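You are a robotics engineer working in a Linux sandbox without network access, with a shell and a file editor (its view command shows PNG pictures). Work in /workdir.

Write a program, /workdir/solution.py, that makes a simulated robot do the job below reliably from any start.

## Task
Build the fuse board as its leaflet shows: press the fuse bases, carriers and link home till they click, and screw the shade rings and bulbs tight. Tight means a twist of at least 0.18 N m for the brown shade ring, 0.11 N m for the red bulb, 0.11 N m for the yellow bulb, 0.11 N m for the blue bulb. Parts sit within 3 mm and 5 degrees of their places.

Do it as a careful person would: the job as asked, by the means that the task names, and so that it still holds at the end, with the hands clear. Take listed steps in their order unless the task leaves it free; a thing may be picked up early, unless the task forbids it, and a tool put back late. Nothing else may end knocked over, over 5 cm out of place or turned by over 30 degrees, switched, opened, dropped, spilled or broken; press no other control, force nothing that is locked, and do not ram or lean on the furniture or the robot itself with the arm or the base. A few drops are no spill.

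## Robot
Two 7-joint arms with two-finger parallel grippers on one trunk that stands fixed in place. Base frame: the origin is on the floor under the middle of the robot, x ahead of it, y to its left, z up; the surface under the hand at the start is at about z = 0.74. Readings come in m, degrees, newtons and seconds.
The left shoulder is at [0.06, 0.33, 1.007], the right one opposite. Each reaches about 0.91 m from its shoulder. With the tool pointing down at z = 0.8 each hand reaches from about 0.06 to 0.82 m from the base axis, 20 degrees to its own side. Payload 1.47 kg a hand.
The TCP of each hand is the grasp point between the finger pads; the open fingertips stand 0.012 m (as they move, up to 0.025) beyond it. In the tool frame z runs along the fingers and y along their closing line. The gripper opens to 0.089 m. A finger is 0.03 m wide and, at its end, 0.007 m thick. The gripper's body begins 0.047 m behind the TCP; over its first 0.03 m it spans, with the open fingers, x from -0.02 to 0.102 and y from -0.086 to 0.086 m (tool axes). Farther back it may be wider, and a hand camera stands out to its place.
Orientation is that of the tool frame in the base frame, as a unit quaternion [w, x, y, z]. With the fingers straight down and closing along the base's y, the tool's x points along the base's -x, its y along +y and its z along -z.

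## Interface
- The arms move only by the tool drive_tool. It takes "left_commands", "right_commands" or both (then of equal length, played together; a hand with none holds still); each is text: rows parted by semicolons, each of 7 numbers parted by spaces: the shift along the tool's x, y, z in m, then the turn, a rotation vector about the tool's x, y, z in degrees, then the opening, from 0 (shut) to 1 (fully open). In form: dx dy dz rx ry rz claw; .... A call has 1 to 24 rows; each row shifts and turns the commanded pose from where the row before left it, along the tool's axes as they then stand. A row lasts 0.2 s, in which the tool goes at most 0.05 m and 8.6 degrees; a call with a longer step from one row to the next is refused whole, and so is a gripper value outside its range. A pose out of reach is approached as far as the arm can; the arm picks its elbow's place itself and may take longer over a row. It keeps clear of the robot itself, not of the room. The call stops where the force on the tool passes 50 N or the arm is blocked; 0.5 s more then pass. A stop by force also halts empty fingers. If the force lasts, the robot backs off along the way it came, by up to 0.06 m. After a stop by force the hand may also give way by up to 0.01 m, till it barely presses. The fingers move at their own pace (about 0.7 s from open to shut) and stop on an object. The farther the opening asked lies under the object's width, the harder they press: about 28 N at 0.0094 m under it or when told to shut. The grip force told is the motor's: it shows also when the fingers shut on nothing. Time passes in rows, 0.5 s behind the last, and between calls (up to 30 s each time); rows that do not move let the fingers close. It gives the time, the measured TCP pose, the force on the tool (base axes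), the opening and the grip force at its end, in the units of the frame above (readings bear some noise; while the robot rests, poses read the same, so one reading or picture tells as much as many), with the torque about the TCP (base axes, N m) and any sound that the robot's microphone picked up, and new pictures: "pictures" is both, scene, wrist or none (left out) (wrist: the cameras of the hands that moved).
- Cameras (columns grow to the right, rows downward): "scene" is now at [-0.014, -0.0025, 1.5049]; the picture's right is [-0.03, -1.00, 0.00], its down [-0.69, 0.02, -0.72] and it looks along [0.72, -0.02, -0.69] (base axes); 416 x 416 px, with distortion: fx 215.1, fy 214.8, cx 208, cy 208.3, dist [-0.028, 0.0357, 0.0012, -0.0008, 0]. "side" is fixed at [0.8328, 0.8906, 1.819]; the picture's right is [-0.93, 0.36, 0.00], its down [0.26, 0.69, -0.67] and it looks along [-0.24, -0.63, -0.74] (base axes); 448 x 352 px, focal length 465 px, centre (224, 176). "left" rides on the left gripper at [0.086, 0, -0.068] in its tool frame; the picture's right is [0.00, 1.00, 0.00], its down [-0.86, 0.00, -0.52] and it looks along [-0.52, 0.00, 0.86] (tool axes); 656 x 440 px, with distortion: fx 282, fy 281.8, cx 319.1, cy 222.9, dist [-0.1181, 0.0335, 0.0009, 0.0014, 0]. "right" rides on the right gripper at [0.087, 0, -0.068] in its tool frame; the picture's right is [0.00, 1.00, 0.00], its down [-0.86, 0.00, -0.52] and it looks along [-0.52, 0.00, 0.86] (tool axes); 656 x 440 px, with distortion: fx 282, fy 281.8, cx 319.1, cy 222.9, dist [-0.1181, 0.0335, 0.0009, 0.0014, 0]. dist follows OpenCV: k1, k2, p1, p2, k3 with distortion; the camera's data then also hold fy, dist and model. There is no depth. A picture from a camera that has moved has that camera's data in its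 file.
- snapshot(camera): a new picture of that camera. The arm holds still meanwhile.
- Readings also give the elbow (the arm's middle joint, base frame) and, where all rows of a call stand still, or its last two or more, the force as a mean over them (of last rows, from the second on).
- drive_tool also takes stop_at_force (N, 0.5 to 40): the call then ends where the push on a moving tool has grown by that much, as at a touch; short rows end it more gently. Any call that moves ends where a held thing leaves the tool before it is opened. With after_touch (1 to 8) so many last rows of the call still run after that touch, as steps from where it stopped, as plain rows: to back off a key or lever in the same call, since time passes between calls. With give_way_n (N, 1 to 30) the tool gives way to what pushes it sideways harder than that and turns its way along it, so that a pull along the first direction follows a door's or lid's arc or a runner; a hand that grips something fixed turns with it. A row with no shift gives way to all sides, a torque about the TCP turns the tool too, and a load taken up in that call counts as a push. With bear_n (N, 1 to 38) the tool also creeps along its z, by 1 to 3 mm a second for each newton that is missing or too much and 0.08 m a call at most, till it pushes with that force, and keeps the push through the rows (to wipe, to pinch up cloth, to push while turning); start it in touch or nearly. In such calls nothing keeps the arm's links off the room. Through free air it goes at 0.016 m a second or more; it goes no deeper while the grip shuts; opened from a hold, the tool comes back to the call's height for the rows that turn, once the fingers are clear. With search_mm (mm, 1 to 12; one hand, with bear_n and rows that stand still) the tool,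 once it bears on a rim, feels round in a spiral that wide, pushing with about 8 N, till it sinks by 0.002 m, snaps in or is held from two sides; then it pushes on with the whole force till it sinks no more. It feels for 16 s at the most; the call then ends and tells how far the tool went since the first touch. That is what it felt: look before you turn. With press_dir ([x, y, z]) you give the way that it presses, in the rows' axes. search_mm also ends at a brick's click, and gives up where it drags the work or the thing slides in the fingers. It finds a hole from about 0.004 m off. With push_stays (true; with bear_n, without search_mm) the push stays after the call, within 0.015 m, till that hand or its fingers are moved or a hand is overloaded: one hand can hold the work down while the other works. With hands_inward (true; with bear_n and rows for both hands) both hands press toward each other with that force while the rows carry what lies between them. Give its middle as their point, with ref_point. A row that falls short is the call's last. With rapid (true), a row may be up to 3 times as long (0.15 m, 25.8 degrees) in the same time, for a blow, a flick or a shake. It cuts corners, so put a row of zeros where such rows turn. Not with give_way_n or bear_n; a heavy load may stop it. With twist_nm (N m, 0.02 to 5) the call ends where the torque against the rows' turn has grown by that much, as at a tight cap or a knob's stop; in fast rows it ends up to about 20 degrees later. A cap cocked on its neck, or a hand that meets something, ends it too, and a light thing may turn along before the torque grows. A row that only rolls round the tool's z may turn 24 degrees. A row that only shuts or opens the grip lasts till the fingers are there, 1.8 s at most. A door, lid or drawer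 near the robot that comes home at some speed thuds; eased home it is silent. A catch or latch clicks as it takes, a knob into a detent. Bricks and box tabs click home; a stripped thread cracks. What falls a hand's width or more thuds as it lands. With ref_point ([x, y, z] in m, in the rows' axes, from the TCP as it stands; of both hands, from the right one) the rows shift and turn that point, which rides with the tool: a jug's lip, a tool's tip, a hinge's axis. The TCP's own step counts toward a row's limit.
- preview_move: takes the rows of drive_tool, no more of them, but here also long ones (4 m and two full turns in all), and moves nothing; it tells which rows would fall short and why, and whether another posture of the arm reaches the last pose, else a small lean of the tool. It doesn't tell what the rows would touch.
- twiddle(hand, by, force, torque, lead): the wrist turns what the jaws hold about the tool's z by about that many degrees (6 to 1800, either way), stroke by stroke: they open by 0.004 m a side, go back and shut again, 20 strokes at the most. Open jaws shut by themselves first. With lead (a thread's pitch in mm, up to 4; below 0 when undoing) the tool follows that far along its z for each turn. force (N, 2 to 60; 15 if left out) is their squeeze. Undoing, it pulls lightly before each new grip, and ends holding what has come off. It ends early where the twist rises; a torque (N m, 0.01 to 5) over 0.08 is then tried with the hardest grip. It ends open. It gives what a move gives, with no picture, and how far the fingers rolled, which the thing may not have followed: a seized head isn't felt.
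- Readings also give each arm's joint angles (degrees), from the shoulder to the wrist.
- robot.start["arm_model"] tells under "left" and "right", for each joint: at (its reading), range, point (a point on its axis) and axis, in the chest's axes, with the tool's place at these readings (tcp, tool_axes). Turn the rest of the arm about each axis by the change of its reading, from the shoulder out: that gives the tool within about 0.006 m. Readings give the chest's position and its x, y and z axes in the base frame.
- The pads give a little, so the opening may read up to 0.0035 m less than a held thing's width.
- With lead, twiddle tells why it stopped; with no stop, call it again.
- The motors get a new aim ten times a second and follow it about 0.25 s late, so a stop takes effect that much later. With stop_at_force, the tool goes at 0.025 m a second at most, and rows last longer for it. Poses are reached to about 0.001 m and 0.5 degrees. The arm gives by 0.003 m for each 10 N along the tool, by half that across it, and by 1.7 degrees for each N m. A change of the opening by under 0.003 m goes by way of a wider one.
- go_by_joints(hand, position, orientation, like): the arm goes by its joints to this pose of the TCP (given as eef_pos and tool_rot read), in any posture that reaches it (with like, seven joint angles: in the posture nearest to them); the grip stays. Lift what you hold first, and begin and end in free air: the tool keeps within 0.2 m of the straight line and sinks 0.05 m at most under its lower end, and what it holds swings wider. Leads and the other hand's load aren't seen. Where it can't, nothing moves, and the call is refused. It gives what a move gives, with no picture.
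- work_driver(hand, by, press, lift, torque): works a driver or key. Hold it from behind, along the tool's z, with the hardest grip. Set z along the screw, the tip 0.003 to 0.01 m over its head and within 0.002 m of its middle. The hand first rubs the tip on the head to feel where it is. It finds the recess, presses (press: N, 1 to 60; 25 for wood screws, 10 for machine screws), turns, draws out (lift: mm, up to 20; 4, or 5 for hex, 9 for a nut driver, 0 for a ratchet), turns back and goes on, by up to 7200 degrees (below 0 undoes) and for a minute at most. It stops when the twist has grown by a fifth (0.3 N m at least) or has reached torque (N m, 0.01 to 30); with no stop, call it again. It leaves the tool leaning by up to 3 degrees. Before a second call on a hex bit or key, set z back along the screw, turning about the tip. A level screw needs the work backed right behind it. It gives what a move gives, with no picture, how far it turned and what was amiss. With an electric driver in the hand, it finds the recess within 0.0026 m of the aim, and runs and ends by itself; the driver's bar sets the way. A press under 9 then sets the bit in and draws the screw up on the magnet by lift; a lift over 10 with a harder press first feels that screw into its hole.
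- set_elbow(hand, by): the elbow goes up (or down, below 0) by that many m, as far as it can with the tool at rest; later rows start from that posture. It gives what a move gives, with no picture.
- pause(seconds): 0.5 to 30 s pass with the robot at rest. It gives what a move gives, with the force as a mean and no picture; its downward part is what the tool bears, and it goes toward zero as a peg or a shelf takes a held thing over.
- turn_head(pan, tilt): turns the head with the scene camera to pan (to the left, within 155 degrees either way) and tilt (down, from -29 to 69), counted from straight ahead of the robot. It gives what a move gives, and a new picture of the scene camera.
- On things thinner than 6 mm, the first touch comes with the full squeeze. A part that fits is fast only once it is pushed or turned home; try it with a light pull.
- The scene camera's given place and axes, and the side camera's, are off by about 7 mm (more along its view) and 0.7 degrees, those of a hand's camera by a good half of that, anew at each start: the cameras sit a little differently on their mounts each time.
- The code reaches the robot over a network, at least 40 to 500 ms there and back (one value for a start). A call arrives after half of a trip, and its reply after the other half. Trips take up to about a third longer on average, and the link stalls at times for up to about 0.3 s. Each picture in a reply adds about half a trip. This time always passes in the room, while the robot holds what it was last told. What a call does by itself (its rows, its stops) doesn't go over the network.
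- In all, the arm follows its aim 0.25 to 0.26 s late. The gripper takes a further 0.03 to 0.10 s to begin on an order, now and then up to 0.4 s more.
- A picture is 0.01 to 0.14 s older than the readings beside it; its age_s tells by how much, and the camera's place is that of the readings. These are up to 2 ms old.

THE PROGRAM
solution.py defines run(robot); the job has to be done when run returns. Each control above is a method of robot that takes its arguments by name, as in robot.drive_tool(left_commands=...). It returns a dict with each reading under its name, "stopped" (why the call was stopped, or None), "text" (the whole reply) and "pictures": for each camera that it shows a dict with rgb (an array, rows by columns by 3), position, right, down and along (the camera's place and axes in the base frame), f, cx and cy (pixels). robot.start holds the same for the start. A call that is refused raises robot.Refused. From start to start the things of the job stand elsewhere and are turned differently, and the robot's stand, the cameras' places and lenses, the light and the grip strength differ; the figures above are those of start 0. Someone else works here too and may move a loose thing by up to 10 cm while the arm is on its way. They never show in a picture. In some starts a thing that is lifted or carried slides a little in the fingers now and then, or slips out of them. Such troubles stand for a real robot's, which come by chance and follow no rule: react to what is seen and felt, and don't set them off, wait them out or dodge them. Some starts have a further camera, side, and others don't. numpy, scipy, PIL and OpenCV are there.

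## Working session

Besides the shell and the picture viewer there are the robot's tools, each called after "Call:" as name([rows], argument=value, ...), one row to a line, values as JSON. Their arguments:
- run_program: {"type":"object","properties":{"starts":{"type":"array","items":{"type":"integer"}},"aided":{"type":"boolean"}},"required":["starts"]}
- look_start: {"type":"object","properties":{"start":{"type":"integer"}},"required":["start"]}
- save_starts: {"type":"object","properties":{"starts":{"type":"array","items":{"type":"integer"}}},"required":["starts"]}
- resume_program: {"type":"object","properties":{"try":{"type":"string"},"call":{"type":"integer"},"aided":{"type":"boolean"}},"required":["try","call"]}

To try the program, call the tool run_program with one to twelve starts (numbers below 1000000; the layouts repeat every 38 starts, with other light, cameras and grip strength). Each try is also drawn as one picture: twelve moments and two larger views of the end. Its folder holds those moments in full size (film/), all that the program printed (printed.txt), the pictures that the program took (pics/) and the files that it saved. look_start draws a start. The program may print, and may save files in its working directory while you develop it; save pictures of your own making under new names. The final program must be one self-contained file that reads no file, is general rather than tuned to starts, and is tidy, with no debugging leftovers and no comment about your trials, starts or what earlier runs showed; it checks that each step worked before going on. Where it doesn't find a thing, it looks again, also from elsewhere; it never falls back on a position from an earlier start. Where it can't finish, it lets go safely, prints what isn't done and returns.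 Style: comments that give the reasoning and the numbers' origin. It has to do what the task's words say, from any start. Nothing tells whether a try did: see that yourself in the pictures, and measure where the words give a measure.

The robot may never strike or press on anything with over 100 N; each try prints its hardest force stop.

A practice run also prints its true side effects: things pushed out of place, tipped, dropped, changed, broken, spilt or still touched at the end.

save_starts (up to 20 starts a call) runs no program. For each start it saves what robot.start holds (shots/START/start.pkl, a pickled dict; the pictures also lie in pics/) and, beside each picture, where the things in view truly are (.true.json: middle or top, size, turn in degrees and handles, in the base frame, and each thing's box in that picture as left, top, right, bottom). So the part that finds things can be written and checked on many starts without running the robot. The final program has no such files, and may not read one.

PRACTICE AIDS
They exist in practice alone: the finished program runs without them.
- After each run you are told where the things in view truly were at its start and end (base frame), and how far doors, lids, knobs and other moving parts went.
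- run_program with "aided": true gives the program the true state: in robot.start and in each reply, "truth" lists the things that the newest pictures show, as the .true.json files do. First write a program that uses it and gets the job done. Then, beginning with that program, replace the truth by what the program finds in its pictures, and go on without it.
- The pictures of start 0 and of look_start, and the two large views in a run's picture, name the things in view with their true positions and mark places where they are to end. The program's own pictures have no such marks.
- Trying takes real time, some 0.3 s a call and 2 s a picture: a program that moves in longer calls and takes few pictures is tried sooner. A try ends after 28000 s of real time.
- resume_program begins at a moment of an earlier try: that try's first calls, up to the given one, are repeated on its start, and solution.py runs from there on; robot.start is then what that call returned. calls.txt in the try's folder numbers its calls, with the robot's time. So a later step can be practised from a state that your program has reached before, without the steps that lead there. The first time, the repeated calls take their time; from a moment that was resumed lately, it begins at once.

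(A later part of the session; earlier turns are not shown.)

View /workdir/tmp/a.png

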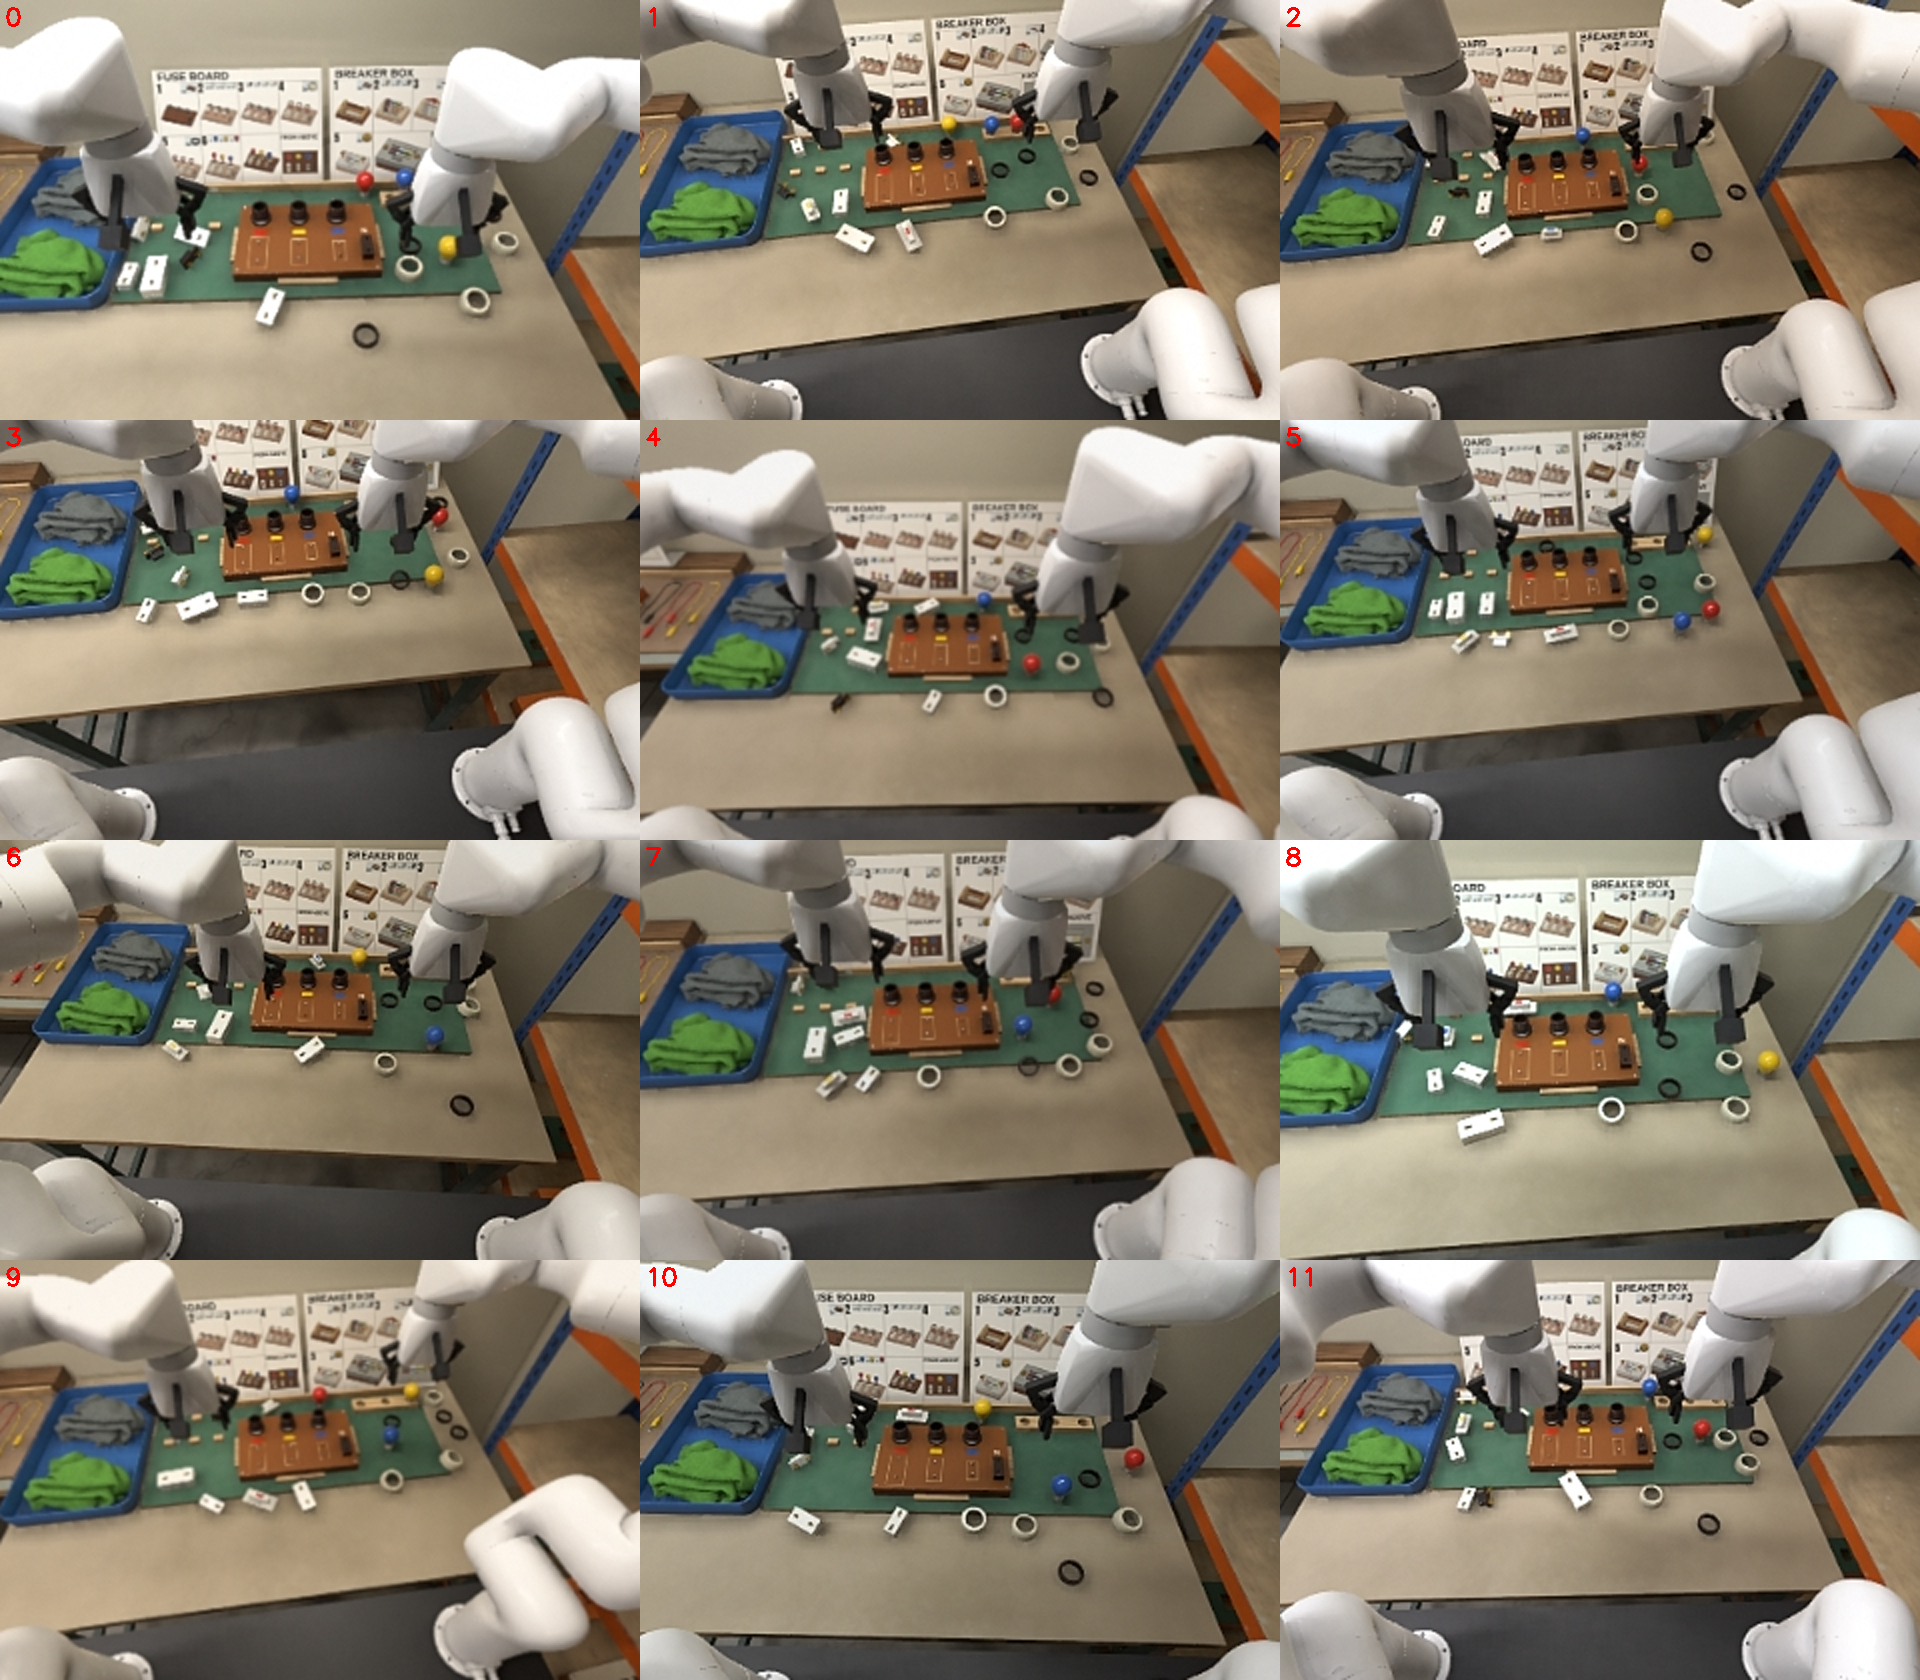

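View /workdir/tmp/b.png

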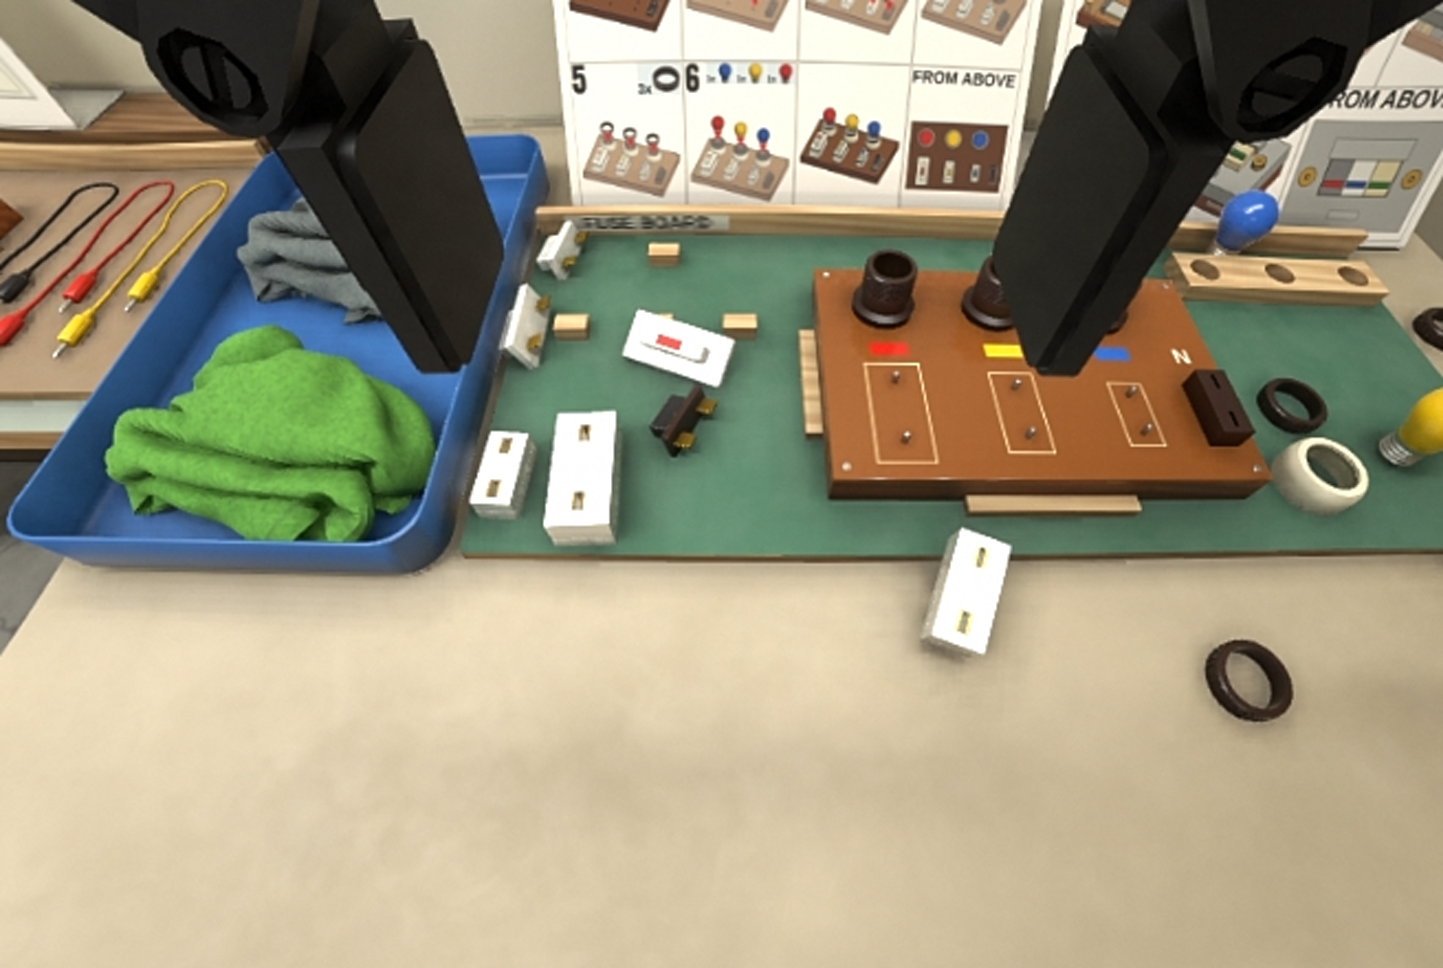

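```bash
cd /workdir; cat > tmp/t.py <<'E'
import json,glob,collections
def truth(s):
    out={}
    for f in glob.glob(f'/workdir/shots/{s}/pics/*.true.json'):
        for t in json.load(open(f))['things']:
            out[(t['name'],tuple(t['centre']))]=t
    return list(out.values())
if __name__=='__main__':
    by=collections.defaultdict(list)
    for s in range(38):
        T=truth(s)
        for t in T: by[t['name']].append((s,t))
    for n,l in by.items():
        print(n,l[0][1]['size'],len(l), set(k for s,t in l for k in t))
        if 'dome' in n or 'ring' in n:
            print('  ', '; '.join(f"{s}:{t['centre'][0]:.2f},{t['centre'][1]:.2f},{t['centre'][2]:.3f} t{t['tilt']}" for s,t in l))
        else:
            print('  ', '; '.join(f"{s}:{t['centre'][0]:.2f},{t['centre'][1]:.2f},{t['centre'][2]:.3f} y{t['yaw']:.0f} t{t['tilt']}" for s,t in l))
E
python3 tmp/t.py
```

```text
cream lamp dome [0.057, 0.057, 0.024] 114 {'tilt', 'size', 'box', 'yaw', 'foot_top_z', 'centre', 'name'}
   0:0.55,-0.21,0.764 t0; 0:0.62,-0.45,0.752 t0; 0:0.47,-0.33,0.758 t13; 1:0.42,-0.16,0.759 t16; 1:0.65,-0.43,0.752 t0; 1:0.46,-0.33,0.764 t0; 2:0.52,-0.21,0.764 t0; 2:0.41,-0.14,0.758 t13; 2:0.73,-0.44,0.752 t0; 3:0.51,-0.17,0.752 t0; 3:0.60,-0.45,0.752 t0; 3:0.52,-0.06,0.758 t13; 4:0.59,-0.43,0.752 t0; 4:0.42,-0.11,0.759 t15; 4:0.52,-0.32,0.764 t0; 5:0.52,-0.20,0.764 t0; 5:0.46,-0.12,0.752 t0; 5:0.59,-0.38,0.764 t0; 6:0.45,-0.13,0.752 t0; 6:0.64,-0.36,0.759 t15; 6:0.73,-0.37,0.758 t14; 7:0.42,-0.30,0.759 t15; 7:0.41,0.02,0.758 t12; 7:0.48,-0.39,0.764 t0; 8:0.41,-0.35,0.752 t0; 8:0.42,-0.08,0.759 t14; 8:0.53,-0.37,0.764 t0; 9:0.43,-0.28,0.761 t20; 9:0.73,-0.49,0.752 t0; 9:0.48,-0.45,0.761 t21; 10:0.43,-0.35,0.758 t13; 10:0.42,-0.02,0.759 t14; 10:0.41,-0.13,0.752 t0; 11:0.57,-0.35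,0.764 t0; 11:0.41,-0.14,0.752 t0; 11:0.49,-0.39,0.764 t0; 12:0.41,-0.04,0.752 t0; 12:0.73,-0.05,0.764 t0; 12:0.45,-0.36,0.764 t0; 13:0.41,0.05,0.758 t13; 13:0.43,-0.12,0.760 t17; 13:0.45,-0.38,0.761 t21; 14:0.55,-0.37,0.764 t0; 14:0.45,-0.23,0.764 t0; 14:0.46,-0.35,0.764 t0; 15:0.46,-0.42,0.752 t0; 15:0.52,-0.25,0.764 t0; 15:0.55,-0.44,0.764 t0; 16:0.70,-0.43,0.752 t0; 16:0.41,-0.25,0.752 t0; 16:0.60,-0.40,0.762 t22; 17:0.41,0.15,0.752 t0; 17:0.60,-0.23,0.764 t0; 17:0.41,-0.23,0.752 t0; 18:0.40,-0.12,0.752 t0; 18:0.40,-0.23,0.752 t0; 18:0.58,-0.16,0.764 t0; 19:0.46,-0.05,0.752 t0; 19:0.46,-0.13,0.752 t0; 19:0.57,-0.38,0.752 t0; 20:0.42,-0.33,0.759 t14; 20:0.52,-0.27,0.764 t0; 20:0.44,-0.43,0.752 t0; 21:0.65,-0.39,0.752 t0; 21:0.49,-0.38,0.752 t0; 21:0.47,-0.03,0.759 t15; 22:0.40,-0.20,0.752 t0; 22:0.55,-0.33,0.764 t0; 22:0.74,-0.49,0.752 t0; 23:0.40,-0.27,0.752 t0; 23:0.52,-0.26,0.764 t0; 23:0.47,-0.36,0.764 t0; 24:0.56,-0.22,0.764 t0; 24:0.42,-0.27,0.759 t16; 24:0.44,-0.17,0.764 t0; 25:0.43,-0.11,0.760 t19; 25:0.54,-0.23,0.764 t0; 25:0.40,-0.20,0.752 t0; 26:0.40,0.08,0.752 t0; 26:0.41,-0.17,0.752 t0; 26:0.45,-0.41,0.758 t14; 27:0.47,-0.00,0.752 t0; 27:0.46,-0.17,0.752 t0; 27:0.55,-0.40,0.764 t0; 28:0.70,-0.43,0.752 t0; 28:0.54,-0.24,0.764 t0; 28:0.46,-0.35,0.764 t0; 29:0.43,-0.24,0.761 t21; 29:0.55,-0.28,0.764 t0; 29:0.58,-0.38,0.764 t0; 30:0.52,0.01,0.759 t15; 30:0.76,-0.38,0.752 t0; 30:0.61,-0.41,0.752 t0; 31:0.45,-0.28,0.764 t0; 31:0.63,-0.30,0.764 t0; 31:0.41,-0.19,0.752 t0; 32:0.60,-0.16,0.764 t0; 32:0.45,-0.06,0.752 t0; 32:0.46,-0.27,0.752 t0; 33:0.58,-0.12,0.764 t0; 33:0.61,-0.27,0.764 t0; 33:0.50,-0.24,0.764 t0; 34:0.45,-0.20,0.764 t0; 34:0.73,-0.45,0.752 t0; 34:0.41,-0.39,0.758 t13; 35:0.61,-0.55,0.752 t0; 35:0.51,-0.45,0.758 t13; 35:0.61,-0.42,0.764 t0; 36:0.50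,-0.42,0.752 t0; 36:0.41,-0.02,0.752 t0; 36:0.42,-0.13,0.758 t13; 37:0.55,-0.20,0.764 t0; 37:0.55,-0.28,0.764 t0; 37:0.45,-0.23,0.764 t0
large fuse base [0.04, 0.086, 0.03] 38 {'tilt', 'size', 'box', 'yaw', 'foot_top_z', 'centre', 'name'}
   0:0.54,0.32,0.767 y-87 t0; 1:0.41,0.18,0.761 y147 t9; 2:0.42,0.19,0.763 y28 t13; 3:0.51,0.22,0.761 y-158 t19; 4:0.53,0.23,0.767 y159 t0; 5:0.56,0.30,0.767 y95 t0; 6:0.53,0.29,0.767 y79 t0; 7:0.51,0.29,0.767 y-90 t0; 8:0.40,0.18,0.755 y-163 t0; 9:0.50,0.27,0.767 y6 t0; 10:0.71,0.28,0.767 y74 t0; 11:0.42,0.04,0.763 y120 t10; 12:0.60,0.35,0.767 y167 t0; 13:0.51,0.29,0.767 y-90 t0; 14:0.42,0.31,0.762 y-163 t25; 15:0.54,0.28,0.767 y-12 t0; 16:0.40,0.17,0.761 y-40 t8; 17:0.51,0.40,0.767 y165 t0; 18:0.42,0.40,0.764 y-67 t11; 19:0.50,0.36,0.767 y86 t0; 20:0.40,0.13,0.761 y124 t8; 21:0.45,0.10,0.761 y-103 t8; 22:0.74,-0.03,0.767 y179 t0; 23:0.56,0.32,0.767 y120 t0; 24:0.50,0.33,0.767 y-88 t0; 25:0.52,0.22,0.767 y-64 t0; 26:0.51,0.29,0.767 y-90 t0; 27:0.56,0.24,0.767 y-90 t0; 28:0.41,0.24,0.755 y176 t0; 29:0.50,0.23,0.767 y21 t0; 30:0.62,0.30,0.767 y70 t0; 31:0.48,0.23,0.767 y-78 t0; 32:0.48,0.34,0.764 y-161 t16; 33:0.76,0.30,0.767 y-82 t0; 34:0.40,0.17,0.755 y160 t0; 35:0.61,0.24,0.767 y147 t0; 36:0.51,0.29,0.767 y-90 t0; 37:0.41,0.08,0.762 y-48 t9
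large fuse carrier [0.038, 0.082, 0.038] 38 {'tilt', 'size', 'box', 'yaw', 'foot_top_z', 'centre', 'name'}
   0:0.66,0.27,0.768 y157 t33; 1:0.40,0.06,0.759 y-70 t0; 2:0.69,0.21,0.768 y126 t33; 3:0.81,0.28,0.773 y-101 t3; 4:0.64,0.22,0.773 y-90 t0; 5:0.46,0.03,0.759 y11 t0; 6:0.67,0.34,0.769 y-156 t36; 7:0.60,0.22,0.768 y-169 t33; 8:0.73,0.12,0.771 y-179 t0; 9:0.42,0.06,0.759 y152 t0; 10:0.73,0.14,0.771 y174 t0; 11:0.66,0.22,0.772 y-144 t13; 12:0.60,0.21,0.772 y-64 t2; 13:0.64,0.36,0.773 y66 t0; 14:0.64,0.22,0.773 y-90 t0; 15:0.69,0.17,0.773 y-90 t0; 16:0.40,0.28,0.759 y-60 t0; 17:0.74,-0.04,0.771 y173 t0; 18:0.64,0.27,0.773 y-90 t0; 19:0.62,0.29,0.771 y-25 t0; 20:0.70,0.21,0.771 y-92 t0; 21:0.64,0.28,0.768 y49 t33; 22:0.41,0.16,0.759 y88 t0; 23:0.64,0.22,0.773 y-90 t0; 24:0.64,0.27,0.773 y-90 t0; 25:0.64,0.22,0.773 y-90 t0; 26:0.64,0.30,0.773 y-138 t5; 27:0.78,0.14,0.771 y1 t0; 28:0.73,0.17,0.771 y178 t0; 29:0.42,0.07,0.759 y-13 t0; 30:0.74,0.27,0.773 y-90 t0; 31:0.42,0.05,0.766 y-103 t13; 32:0.48,0.23,0.759 y-3 t0; 33:0.45,0.21,0.759 y-82 t0; 34:0.64,0.22,0.773 y-90 t0; 35:0.51,0.03,0.759 y113 t0; 36:0.64,0.22,0.773 y-89 t0; 37:0.64,0.22,0.773 y-90 t0
brown shade ring [0.05, 0.05, 0.013] 114 {'tilt', 'size', 'box', 'yaw', 'foot_top_z', 'centre', 'name'}
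   0:0.41,-0.10,0.746 t0; 0:0.72,-0.45,0.746 t0; 0:0.62,-0.23,0.758 t0; 1:0.58,-0.21,0.758 t0; 1:0.53,-0.45,0.746 t0; 1:0.62,-0.29,0.758 t0; 2:0.34,-0.31,0.746 t0; 2:0.64,-0.34,0.758 t0; 2:0.52,-0.46,0.746 t0; 3:0.67,-0.31,0.758 t0; 3:0.54,-0.28,0.757 t28; 3:0.82,-0.47,0.746 t0; 4:0.42,-0.39,0.753 t15; 4:0.62,-0.21,0.758 t0; 4:0.62,-0.36,0.758 t0; 5:0.79,0.06,0.758 t0; 5:0.61,-0.22,0.758 t0; 5:0.71,-0.20,0.758 t0; 6:0.65,-0.15,0.758 t0; 6:0.65,-0.27,0.758 t0; 6:0.35,-0.29,0.746 t0; 7:0.43,-0.21,0.755 t21; 7:0.56,-0.39,0.758 t0; 7:0.68,-0.45,0.746 t0; 8:0.61,-0.24,0.758 t0; 8:0.47,-0.22,0.758 t0; 8:0.61,-0.39,0.758 t0; 9:0.58,-0.52,0.746 t0; 9:0.64,-0.33,0.758 t0; 9:0.65,-0.50,0.746 t0; 10:0.31,-0.21,0.746 t0; 10:0.54,-0.29,0.758 t0; 10:0.71,-0.41,0.746 t0; 11:0.57,-0.21,0.758 t0; 11:0.59,-0.45,0.746 t0; 11:0.33,-0.26,0.746 t0; 12:0.60,-0.21,0.758 t0; 12:0.67,-0.43,0.746 t0; 12:0.40,-0.43,0.746 t0; 13:0.73,-0.08,0.758 t0; 13:0.50,-0.47,0.746 t0; 13:0.44,-0.28,0.757 t26; 14:0.44,-0.46,0.746 t0; 14:0.64,-0.20,0.758 t0; 14:0.65,-0.40,0.755 t23; 15:0.75,-0.50,0.746 t0; 15:0.39,-0.21,0.746 t0; 15:0.64,-0.45,0.756 t25; 16:0.63,-0.25,0.758 t0; 16:0.54,-0.26,0.758 t0; 16:0.72,-0.13,0.758 t0; 17:0.58,-0.41,0.746 t0; 17:0.45,-0.41,0.746 t0; 17:0.55,-0.31,0.758 t0; 18:0.43,-0.41,0.746 t0; 18:0.63,-0.29,0.758 t0; 18:0.57,-0.41,0.746 t0; 19:0.64,-0.22,0.758 t0; 19:0.49,0.03,0.758 t29; 19:0.67,-0.41,0.746 t0; 20:0.54,-0.46,0.746 t0; 20:0.60,-0.20,0.758 t0; 20:0.45,-0.19,0.758 t0; 21:0.52,-0.26,0.758 t0; 21:0.68,-0.19,0.758 t0; 21:0.43,-0.18,0.746 t0; 22:0.54,-0.26,0.758 t0; 22:0.43,-0.34,0.755 t20; 22:0.41,-0.50,0.746 t0; 23:0.43,-0.05,0.754 t19; 23:0.34,-0.15,0.746 t0; 23:0.64,-0.28,0.758 t0; 24:0.65,-0.23,0.758 t0; 24:0.34,0.00,0.746 t0; 24:0.33,-0.24,0.746 t0; 25:0.51,-0.40,0.758 t29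; 25:0.60,-0.31,0.758 t0; 25:0.59,-0.41,0.753 t17; 26:0.60,-0.46,0.746 t0; 26:0.45,-0.26,0.758 t0; 26:0.55,-0.33,0.758 t0; 27:0.48,-0.51,0.746 t0; 27:0.35,-0.39,0.746 t0; 27:0.33,-0.23,0.746 t0; 28:0.38,-0.01,0.746 t0; 28:0.58,-0.32,0.758 t0; 28:0.49,-0.45,0.746 t0; 29:0.73,-0.09,0.758 t0; 29:0.63,-0.22,0.758 t0; 29:0.50,-0.45,0.746 t0; 30:0.45,-0.12,0.746 t0; 30:0.73,-0.27,0.758 t0; 30:0.73,-0.15,0.758 t0; 31:0.64,-0.38,0.758 t0; 31:0.62,-0.49,0.746 t0; 31:0.49,-0.44,0.758 t0; 32:0.69,-0.14,0.758 t0; 32:0.63,-0.28,0.758 t0; 32:0.44,-0.37,0.746 t0; 33:0.70,-0.36,0.746 t0; 33:0.69,-0.18,0.758 t0; 33:0.45,-0.08,0.746 t0; 34:0.44,-0.08,0.757 t28; 34:0.60,-0.28,0.758 t0; 34:0.58,-0.41,0.754 t18; 35:0.69,-0.30,0.758 t0; 35:0.74,-0.38,0.758 t0; 35:0.72,-0.46,0.758 t0; 36:0.60,-0.45,0.746 t0; 36:0.60,-0.27,0.758 t0; 36:0.71,-0.45,0.746 t0; 37:0.65,-0.21,0.758 t0; 37:0.34,-0.30,0.746 t0; 37:0.52,-0.39,0.758 t0
red bulb [0.044, 0.044, 0.073] 38 {'tilt', 'size', 'box', 'yaw', 'foot_top_z', 'centre', 'name'}
   0:0.79,-0.14,0.789 y171 t0; 1:0.71,-0.28,0.792 y90 t0; 2:0.60,-0.20,0.789 y31 t0; 3:0.72,-0.42,0.777 y-65 t0; 4:0.49,-0.21,0.789 y52 t0; 5:0.48,-0.36,0.777 y157 t0; 6:0.76,-0.23,0.792 y90 t0; 7:0.62,-0.30,0.789 y109 t0; 8:0.73,-0.42,0.777 y-146 t0; 9:0.74,-0.13,0.789 y-42 t0; 10:0.58,-0.40,0.777 y-92 t0; 11:0.58,-0.28,0.789 y84 t0; 12:0.42,-0.23,0.777 y-18 t0; 13:0.51,-0.28,0.789 y21 t0; 14:0.71,-0.28,0.792 y90 t0; 15:0.76,-0.33,0.792 y90 t0; 16:0.49,-0.42,0.777 y143 t0; 17:0.74,-0.37,0.777 y-32 t0; 18:0.73,-0.03,0.789 y-134 t0; 19:0.72,-0.23,0.789 y30 t0; 20:0.77,-0.44,0.759 y-13 t77; 21:0.67,-0.29,0.789 y-136 t0; 22:0.65,-0.38,0.789 y165 t0; 23:0.66,-0.21,0.789 y-34 t0; 24:0.55,-0.41,0.777 y-165 t0; 25:0.75,-0.39,0.789 y-1 t0; 26:0.57,-0.21,0.789 y-58 t0; 27:0.65,-0.40,0.789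 y-77 t0; 28:0.75,-0.04,0.789 y-92 t0; 29:0.64,-0.30,0.789 y-87 t0; 30:0.59,-0.23,0.789 y172 t0; 31:0.71,-0.33,0.792 y90 t0; 32:0.70,-0.30,0.789 y-143 t0; 33:0.69,-0.25,0.789 y-35 t0; 34:0.53,-0.26,0.789 y119 t0; 35:0.57,-0.31,0.789 y-66 t0; 36:0.41,-0.23,0.777 y99 t0; 37:0.75,-0.35,0.789 y-6 t2
medium fuse base [0.033, 0.07, 0.026] 38 {'tilt', 'size', 'box', 'yaw', 'foot_top_z', 'centre', 'name'}
   0:0.46,0.08,0.760 y-111 t10; 1:0.51,0.22,0.765 y-90 t0; 2:0.54,0.22,0.765 y-94 t0; 3:0.52,0.09,0.753 y-179 t0; 4:0.73,0.07,0.765 y-146 t0; 5:0.56,0.22,0.765 y-90 t0; 6:0.47,0.06,0.761 y-138 t13; 7:0.53,0.21,0.765 y-157 t0; 8:0.53,0.22,0.765 y-26 t0; 9:0.42,-0.05,0.760 y107 t11; 10:0.41,0.34,0.758 y-28 t22; 11:0.55,0.36,0.765 y-63 t0; 12:0.42,0.14,0.760 y-58 t11; 13:0.73,0.18,0.765 y-15 t0; 14:0.42,0.02,0.761 y132 t13; 15:0.56,0.17,0.765 y-90 t0; 16:0.43,0.07,0.759 y-1 t26; 17:0.59,0.27,0.765 y99 t0; 18:0.43,0.09,0.762 y-134 t14; 19:0.62,0.41,0.765 y94 t0; 20:0.55,0.21,0.765 y164 t0; 21:0.77,0.11,0.765 y17 t0; 22:0.43,-0.08,0.762 y-99 t14; 23:0.40,0.03,0.753 y91 t0; 24:0.51,0.25,0.765 y-105 t0; 25:0.42,0.01,0.760 y-141 t13; 26:0.44,0.16,0.763 y20 t25; 27:0.54,0.15,0.765 y84 t0; 28:0.53,0.23,0.765 y81 t0; 29:0.61,0.34,0.765 y-179 t0; 30:0.84,0.27,0.765 y176 t0; 31:0.41,-0.06,0.760 y87 t11; 32:0.56,0.33,0.765 y-24 t0; 33:0.46,0.29,0.759 y-51 t10; 34:0.47,0.22,0.765 y4 t0; 35:0.61,0.12,0.765 y-90 t0; 36:0.42,0.10,0.761 y-84 t13; 37:0.51,0.22,0.765 y-90 t0
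medium fuse carrier [0.031, 0.066, 0.038] 38 {'tilt', 'size', 'box', 'yaw', 'foot_top_z', 'centre', 'name'}
   0:0.68,0.39,0.766 y91 t115; 1:0.50,0.30,0.771 y113 t0; 2:0.70,0.37,0.771 y-10 t0; 3:0.79,0.36,0.771 y22 t0; 4:0.73,0.22,0.771 y8 t0; 5:0.46,0.27,0.759 y-136 t0; 6:0.47,0.39,0.759 y-33 t0; 7:0.41,0.24,0.759 y-133 t0; 8:0.67,0.39,0.769 y-110 t71; 9:0.67,0.29,0.766 y-98 t115; 10:0.64,0.41,0.773 y-90 t0; 11:0.64,0.35,0.773 y-90 t0; 12:0.41,0.26,0.759 y121 t0; 13:0.41,0.17,0.754 y0 t115; 14:0.54,0.27,0.771 y164 t0; 15:0.79,0.15,0.771 y8 t0; 16:0.74,0.22,0.771 y-10 t0; 17:0.67,0.45,0.768 y90 t93; 18:0.41,0.26,0.754 y-156 t115; 19:0.74,0.40,0.771 y145 t0; 20:0.64,0.35,0.773 y-90 t0; 21:0.53,0.32,0.771 y-77 t0; 22:0.69,0.30,0.771 y94 t0; 23:0.73,0.17,0.766 y91 t115; 24:0.61,0.34,0.767 y-24 t39; 25:0.41,0.15,0.759 y80 t0; 26:0.53,0.21,0.771 y1 t0; 27:0.76,0.30,0.771 y-60 t0; 28:0.42,0.37,0.759 y77 t0; 29:0.68,0.36,0.771 y-158 t0; 30:0.63,0.40,0.771 y118 t0; 31:0.54,0.17,0.771 y96 t0; 32:0.78,0.32,0.773 y171 t7; 33:0.55,0.35,0.771 y-130 t0; 34:0.58,0.33,0.766 y-138 t115; 35:0.70,0.26,0.771 y-168 t0; 36:0.70,0.24,0.766 y-167 t115; 37:0.64,0.39,0.771 y-92 t0
yellow bulb [0.044, 0.044, 0.073] 38 {'tilt', 'size', 'box', 'yaw', 'foot_top_z', 'centre', 'name'}
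   0:0.57,-0.29,0.789 y54 t0; 1:0.73,-0.08,0.789 y64 t0; 2:0.42,-0.23,0.777 y29 t0; 3:0.52,-0.35,0.777 y52 t0; 4:0.72,-0.43,0.777 y-154 t0; 5:0.76,-0.42,0.777 y177 t0; 6:0.78,-0.07,0.789 y15 t0; 7:0.71,-0.36,0.792 y90 t0; 8:0.51,-0.44,0.777 y109 t0; 9:0.71,-0.41,0.792 y90 t0; 10:0.73,-0.04,0.789 y-58 t0; 11:0.72,-0.42,0.777 y17 t0; 12:0.56,-0.32,0.789 y-61 t0; 13:0.71,-0.43,0.777 y163 t0; 14:0.62,-0.28,0.789 y-168 t0; 15:0.68,-0.27,0.789 y-35 t0; 16:0.71,-0.36,0.792 y90 t0; 17:0.71,-0.31,0.792 y90 t0; 18:0.69,-0.38,0.777 y124 t0; 19:0.45,-0.30,0.759 y139 t77; 20:0.58,-0.36,0.789 y-128 t0; 21:0.76,-0.31,0.792 y90 t0; 22:0.74,-0.19,0.789 y-178 t0; 23:0.62,-0.37,0.789 y73 t0; 24:0.65,-0.14,0.789 y-105 t0; 25:0.40,-0.32,0.777 y15 t0; 26:0.64,-0.20,0.789 y13 t0; 27:0.69,-0.30,0.789 y-95 t0; 28:0.71,-0.36,0.792 y90 t0; 29:0.72,-0.43,0.760 y-147 t77; 30:0.83,-0.36,0.777 y-105 t0; 31:0.69,-0.46,0.777 y3 t0; 32:0.71,-0.38,0.777 y-108 t0; 33:0.67,-0.11,0.789 y-135 t0; 34:0.60,-0.20,0.789 y166 t0; 35:0.74,-0.55,0.777 y160 t0; 36:0.75,-0.11,0.789 y21 t0; 37:0.69,-0.44,0.777 y-4 t0
small fuse base [0.027, 0.056, 0.022] 38 {'tilt', 'size', 'box', 'yaw', 'foot_top_z', 'centre', 'name'}
   0:0.55,0.38,0.763 y87 t0; 1:0.73,0.36,0.763 y-71 t0; 2:0.48,0.33,0.763 y-101 t0; 3:0.51,0.34,0.757 y68 t13; 4:0.41,0.04,0.751 y66 t0; 5:0.56,0.35,0.763 y-90 t0; 6:0.54,0.38,0.763 y-2 t0; 7:0.41,0.16,0.757 y54 t12; 8:0.51,0.29,0.763 y-75 t0; 9:0.42,0.18,0.758 y146 t16; 10:0.41,0.15,0.757 y-117 t13; 11:0.41,0.30,0.751 y80 t0; 12:0.51,0.30,0.763 y-91 t0; 13:0.41,0.34,0.751 y56 t0; 14:0.51,0.35,0.763 y-90 t0; 15:0.45,0.12,0.751 y39 t0; 16:0.59,0.24,0.763 y44 t0; 17:0.42,0.40,0.758 y35 t15; 18:0.74,0.24,0.763 y-163 t0; 19:0.48,0.26,0.751 y-3 t0; 20:0.74,0.33,0.763 y-4 t0; 21:0.77,0.30,0.763 y-115 t0; 22:0.49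,0.30,0.763 y95 t0; 23:0.41,0.33,0.757 y65 t14; 24:0.70,0.41,0.763 y-10 t0; 25:0.42,0.29,0.753 y-77 t90; 26:0.50,0.35,0.763 y118 t0; 27:0.46,0.15,0.751 y-137 t0; 28:0.51,0.32,0.763 y-177 t0; 29:0.47,0.36,0.763 y74 t0; 30:0.51,0.35,0.751 y-43 t0; 31:0.52,0.33,0.763 y102 t0; 32:0.78,0.22,0.763 y-80 t0; 33:0.56,0.46,0.763 y-90 t0; 34:0.40,0.29,0.751 y175 t0; 35:0.51,0.11,0.751 y16 t0; 36:0.42,0.34,0.757 y52 t13; 37:0.40,0.18,0.751 y-147 t0
small fuse carrier [0.025, 0.052, 0.038] 38 {'tilt', 'size', 'box', 'yaw', 'foot_top_z', 'centre', 'name'}
   0:0.78,0.38,0.764 y-100 t107; 1:0.72,0.08,0.764 y124 t107; 2:0.43,0.05,0.759 y177 t0; 3:0.60,0.27,0.764 y-107 t107; 4:0.59,0.33,0.764 y-130 t107; 5:0.46,0.18,0.752 y173 t107; 6:0.79,0.05,0.771 y-53 t3; 7:0.72,0.37,0.764 y89 t107; 8:0.64,0.29,0.773 y-90 t0; 9:0.74,0.02,0.766 y34 t45; 10:0.57,0.40,0.764 y46 t107; 11:0.75,0.37,0.768 y-179 t36; 12:0.68,0.26,0.764 y-116 t107; 13:0.43,0.27,0.759 y168 t0; 14:0.59,0.36,0.764 y-77 t107; 15:0.61,0.26,0.764 y-4 t107; 16:0.40,0.39,0.752 y-35 t107; 17:0.72,0.30,0.764 y-101 t107; 18:0.55,0.42,0.764 y2 t107; 19:0.80,0.23,0.771 y5 t4; 20:0.39,0.33,0.752 y-124 t107; 21:0.47,0.24,0.752 y-180 t104; 22:0.61,0.27,0.764 y-56 t107; 23:0.70,0.24,0.764 y86 t107; 24:0.74,0.23,0.766 y9 t56; 25:0.58,0.34,0.764 y-169 t107; 26:0.74,0.27,0.768 y163 t39; 27:0.64,0.32,0.764 y96 t107; 28:0.73,0.29,0.773 y-92 t0; 29:0.74,0.17,0.764 y118 t107; 30:0.79,0.35,0.764 y-10 t107; 31:0.57,0.30,0.764 y-28 t107; 32:0.66,0.34,0.766 y-164 t69; 33:0.48,0.47,0.759 y-172 t0; 34:0.47,0.32,0.764 y-171 t107; 35:0.72,0.18,0.766 y-179 t45; 36:0.43,0.18,0.759 y172 t0; 37:0.49,0.34,0.764 y100 t107
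blue bulb [0.044, 0.044, 0.073] 38 {'tilt', 'size', 'box', 'yaw', 'foot_top_z', 'centre', 'name'}
   0:0.80,-0.24,0.789 y164 t0; 1:0.71,-0.20,0.792 y90 t0; 2:0.73,-0.06,0.789 y20 t0; 3:0.84,-0.03,0.789 y98 t0; 4:0.73,-0.10,0.789 y-111 t0; 5:0.45,-0.27,0.777 y-162 t0; 6:0.51,-0.24,0.789 y113 t0; 7:0.52,-0.21,0.789 y136 t0; 8:0.74,-0.12,0.789 y6 t0; 9:0.55,-0.30,0.789 y155 t0; 10:0.49,-0.21,0.789 y-87 t0; 11:0.74,-0.16,0.789 y-12 t0; 12:0.60,-0.45,0.777 y4 t0; 13:0.74,-0.15,0.789 y-108 t0; 14:0.73,-0.14,0.789 y24 t0; 15:0.80,-0.25,0.789 y-80 t2; 16:0.71,-0.20,0.792 y90 t0; 17:0.50,-0.16,0.789 y170 t0; 18:0.71,-0.15,0.792 y90 t0; 19:0.51,-0.23,0.789 y143 t0; 20:0.65,-0.28,0.789 y-59 t0; 21:0.78,0.00,0.789 y-91 t0; 22:0.61,-0.47,0.777 y114 t0; 23:0.57,-0.46,0.777 y-138 t0; 24:0.74,0.01,0.789 y-89 t0; 25:0.75,-0.15,0.789 y-43 t0; 26:0.73,-0.06,0.789 y47 t0; 27:0.66,-0.49,0.777 y71 t0; 28:0.65,-0.46,0.759 y-32 t77; 29:0.42,-0.07,0.777 y-130 t0; 30:0.65,-0.20,0.789 y103 t0; 31:0.71,-0.25,0.792 y90 t0; 32:0.79,-0.07,0.789 y-80 t0; 33:0.46,0.01,0.759 y83 t77; 34:0.74,-0.12,0.789 y-11 t0; 35:0.50,-0.38,0.777 y91 t0; 36:0.45,-0.34,0.789 y-169 t0; 37:0.71,-0.20,0.792 y90 t0
black neutral link [0.022, 0.052, 0.036] 38 {'tilt', 'size', 'box', 'yaw', 'foot_top_z', 'centre', 'name'}
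   0:0.59,0.26,0.763 y65 t104; 1:0.57,0.37,0.763 y-45 t104; 2:0.58,0.29,0.763 y-11 t104; 3:0.69,0.34,0.763 y39 t104; 4:0.41,0.27,0.751 y55 t104; 5:0.79,0.34,0.763 y-39 t104; 6:0.79,0.23,0.763 y144 t104; 7:0.73,0.29,0.772 y-90 t0; 8:0.74,0.36,0.770 y24 t0; 9:0.72,0.17,0.763 y0 t104; 10:0.74,0.40,0.763 y-143 t104; 11:0.41,0.26,0.751 y105 t104; 12:0.72,0.35,0.763 y-134 t104; 13:0.68,0.31,0.763 y49 t104; 14:0.72,0.24,0.763 y25 t104; 15:0.65,0.34,0.763 y66 t104; 16:0.73,0.29,0.772 y-90 t0; 17:0.73,0.34,0.772 y-90 t0; 18:0.72,0.40,0.763 y-82 t104; 19:0.79,0.13,0.763 y-1 t104; 20:0.61,0.29,0.764 y-28 t49; 21:0.77,0.39,0.763 y89 t104; 22:0.69,0.18,0.763 y33 t104; 23:0.41,0.19,0.751 y6 t104; 24:0.73,0.34,0.772 y-90 t0; 25:0.75,0.27,0.769 y-180 t22; 26:0.41,0.30,0.751 y-122 t104; 27:0.80,0.03,0.770 y-177 t3; 28:0.66,0.20,0.763 y135 t104; 29:0.43,0.28,0.752 y-9 t49; 30:0.78,0.40,0.763 y63 t104; 31:0.72,0.21,0.764 y-89 t49; 32:0.73,0.25,0.763 y-1 t104; 33:0.79,0.22,0.763 y-125 t104; 34:0.74,0.33,0.764 y4 t49; 35:0.78,0.22,0.763 y-157 t104; 36:0.73,0.34,0.763 y141 t104; 37:0.74,0.12,0.764 y14 t56
```

Call:
look_start(start=20)

```text
time_s: 0.0
left_eef_pos: [0.4302, 0.1708, 1.0566]
left_tool_rot: [0.0, 0.0, 1.0, 0.0]
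left_wrist_force: [0.4, 0.0, 0.3]
left_torque: [0.01, 0.0, -0.04]
left_finger_gap: 0.0886
left_finger_force: 0.1
left_joint angles: [39.5, -15.3, -14.2, 117.6, -3.8, 77.3, -153.3]
left_elbow: [0.0445, 0.3573, 1.3028]
right_eef_pos: [0.3662, -0.1386, 1.0862]
right_tool_rot: [0.0, 0.0, 1.0, 0.0]
right_wrist_force: [0.4, 0.6, 0.4]
right_torque: [0.01, 0.01, 0.0]
right_finger_gap: 0.0887
right_finger_force: 0.0
right_joint angles: [59.6, -24.8, -21.5, 119.5, -8.9, 83.9, -139.2]
right_elbow: [0.0366, -0.4062, 1.294]
chest position: [0.0, -0.0, 1.0071]
chest axes: [[1.0, 0.0004, 0.0], [-0.0004, 1.0, 0.0], [0.0, 0.0, 1.0]]
head pan, tilt: [-1.9, 55.1]
pictures: runs/003_start20/pics/000_scene.png, runs/003_start20/pics/000_right.png, runs/003_start20/pics/000_left.png, runs/003_start20/pics/000_side.png
```

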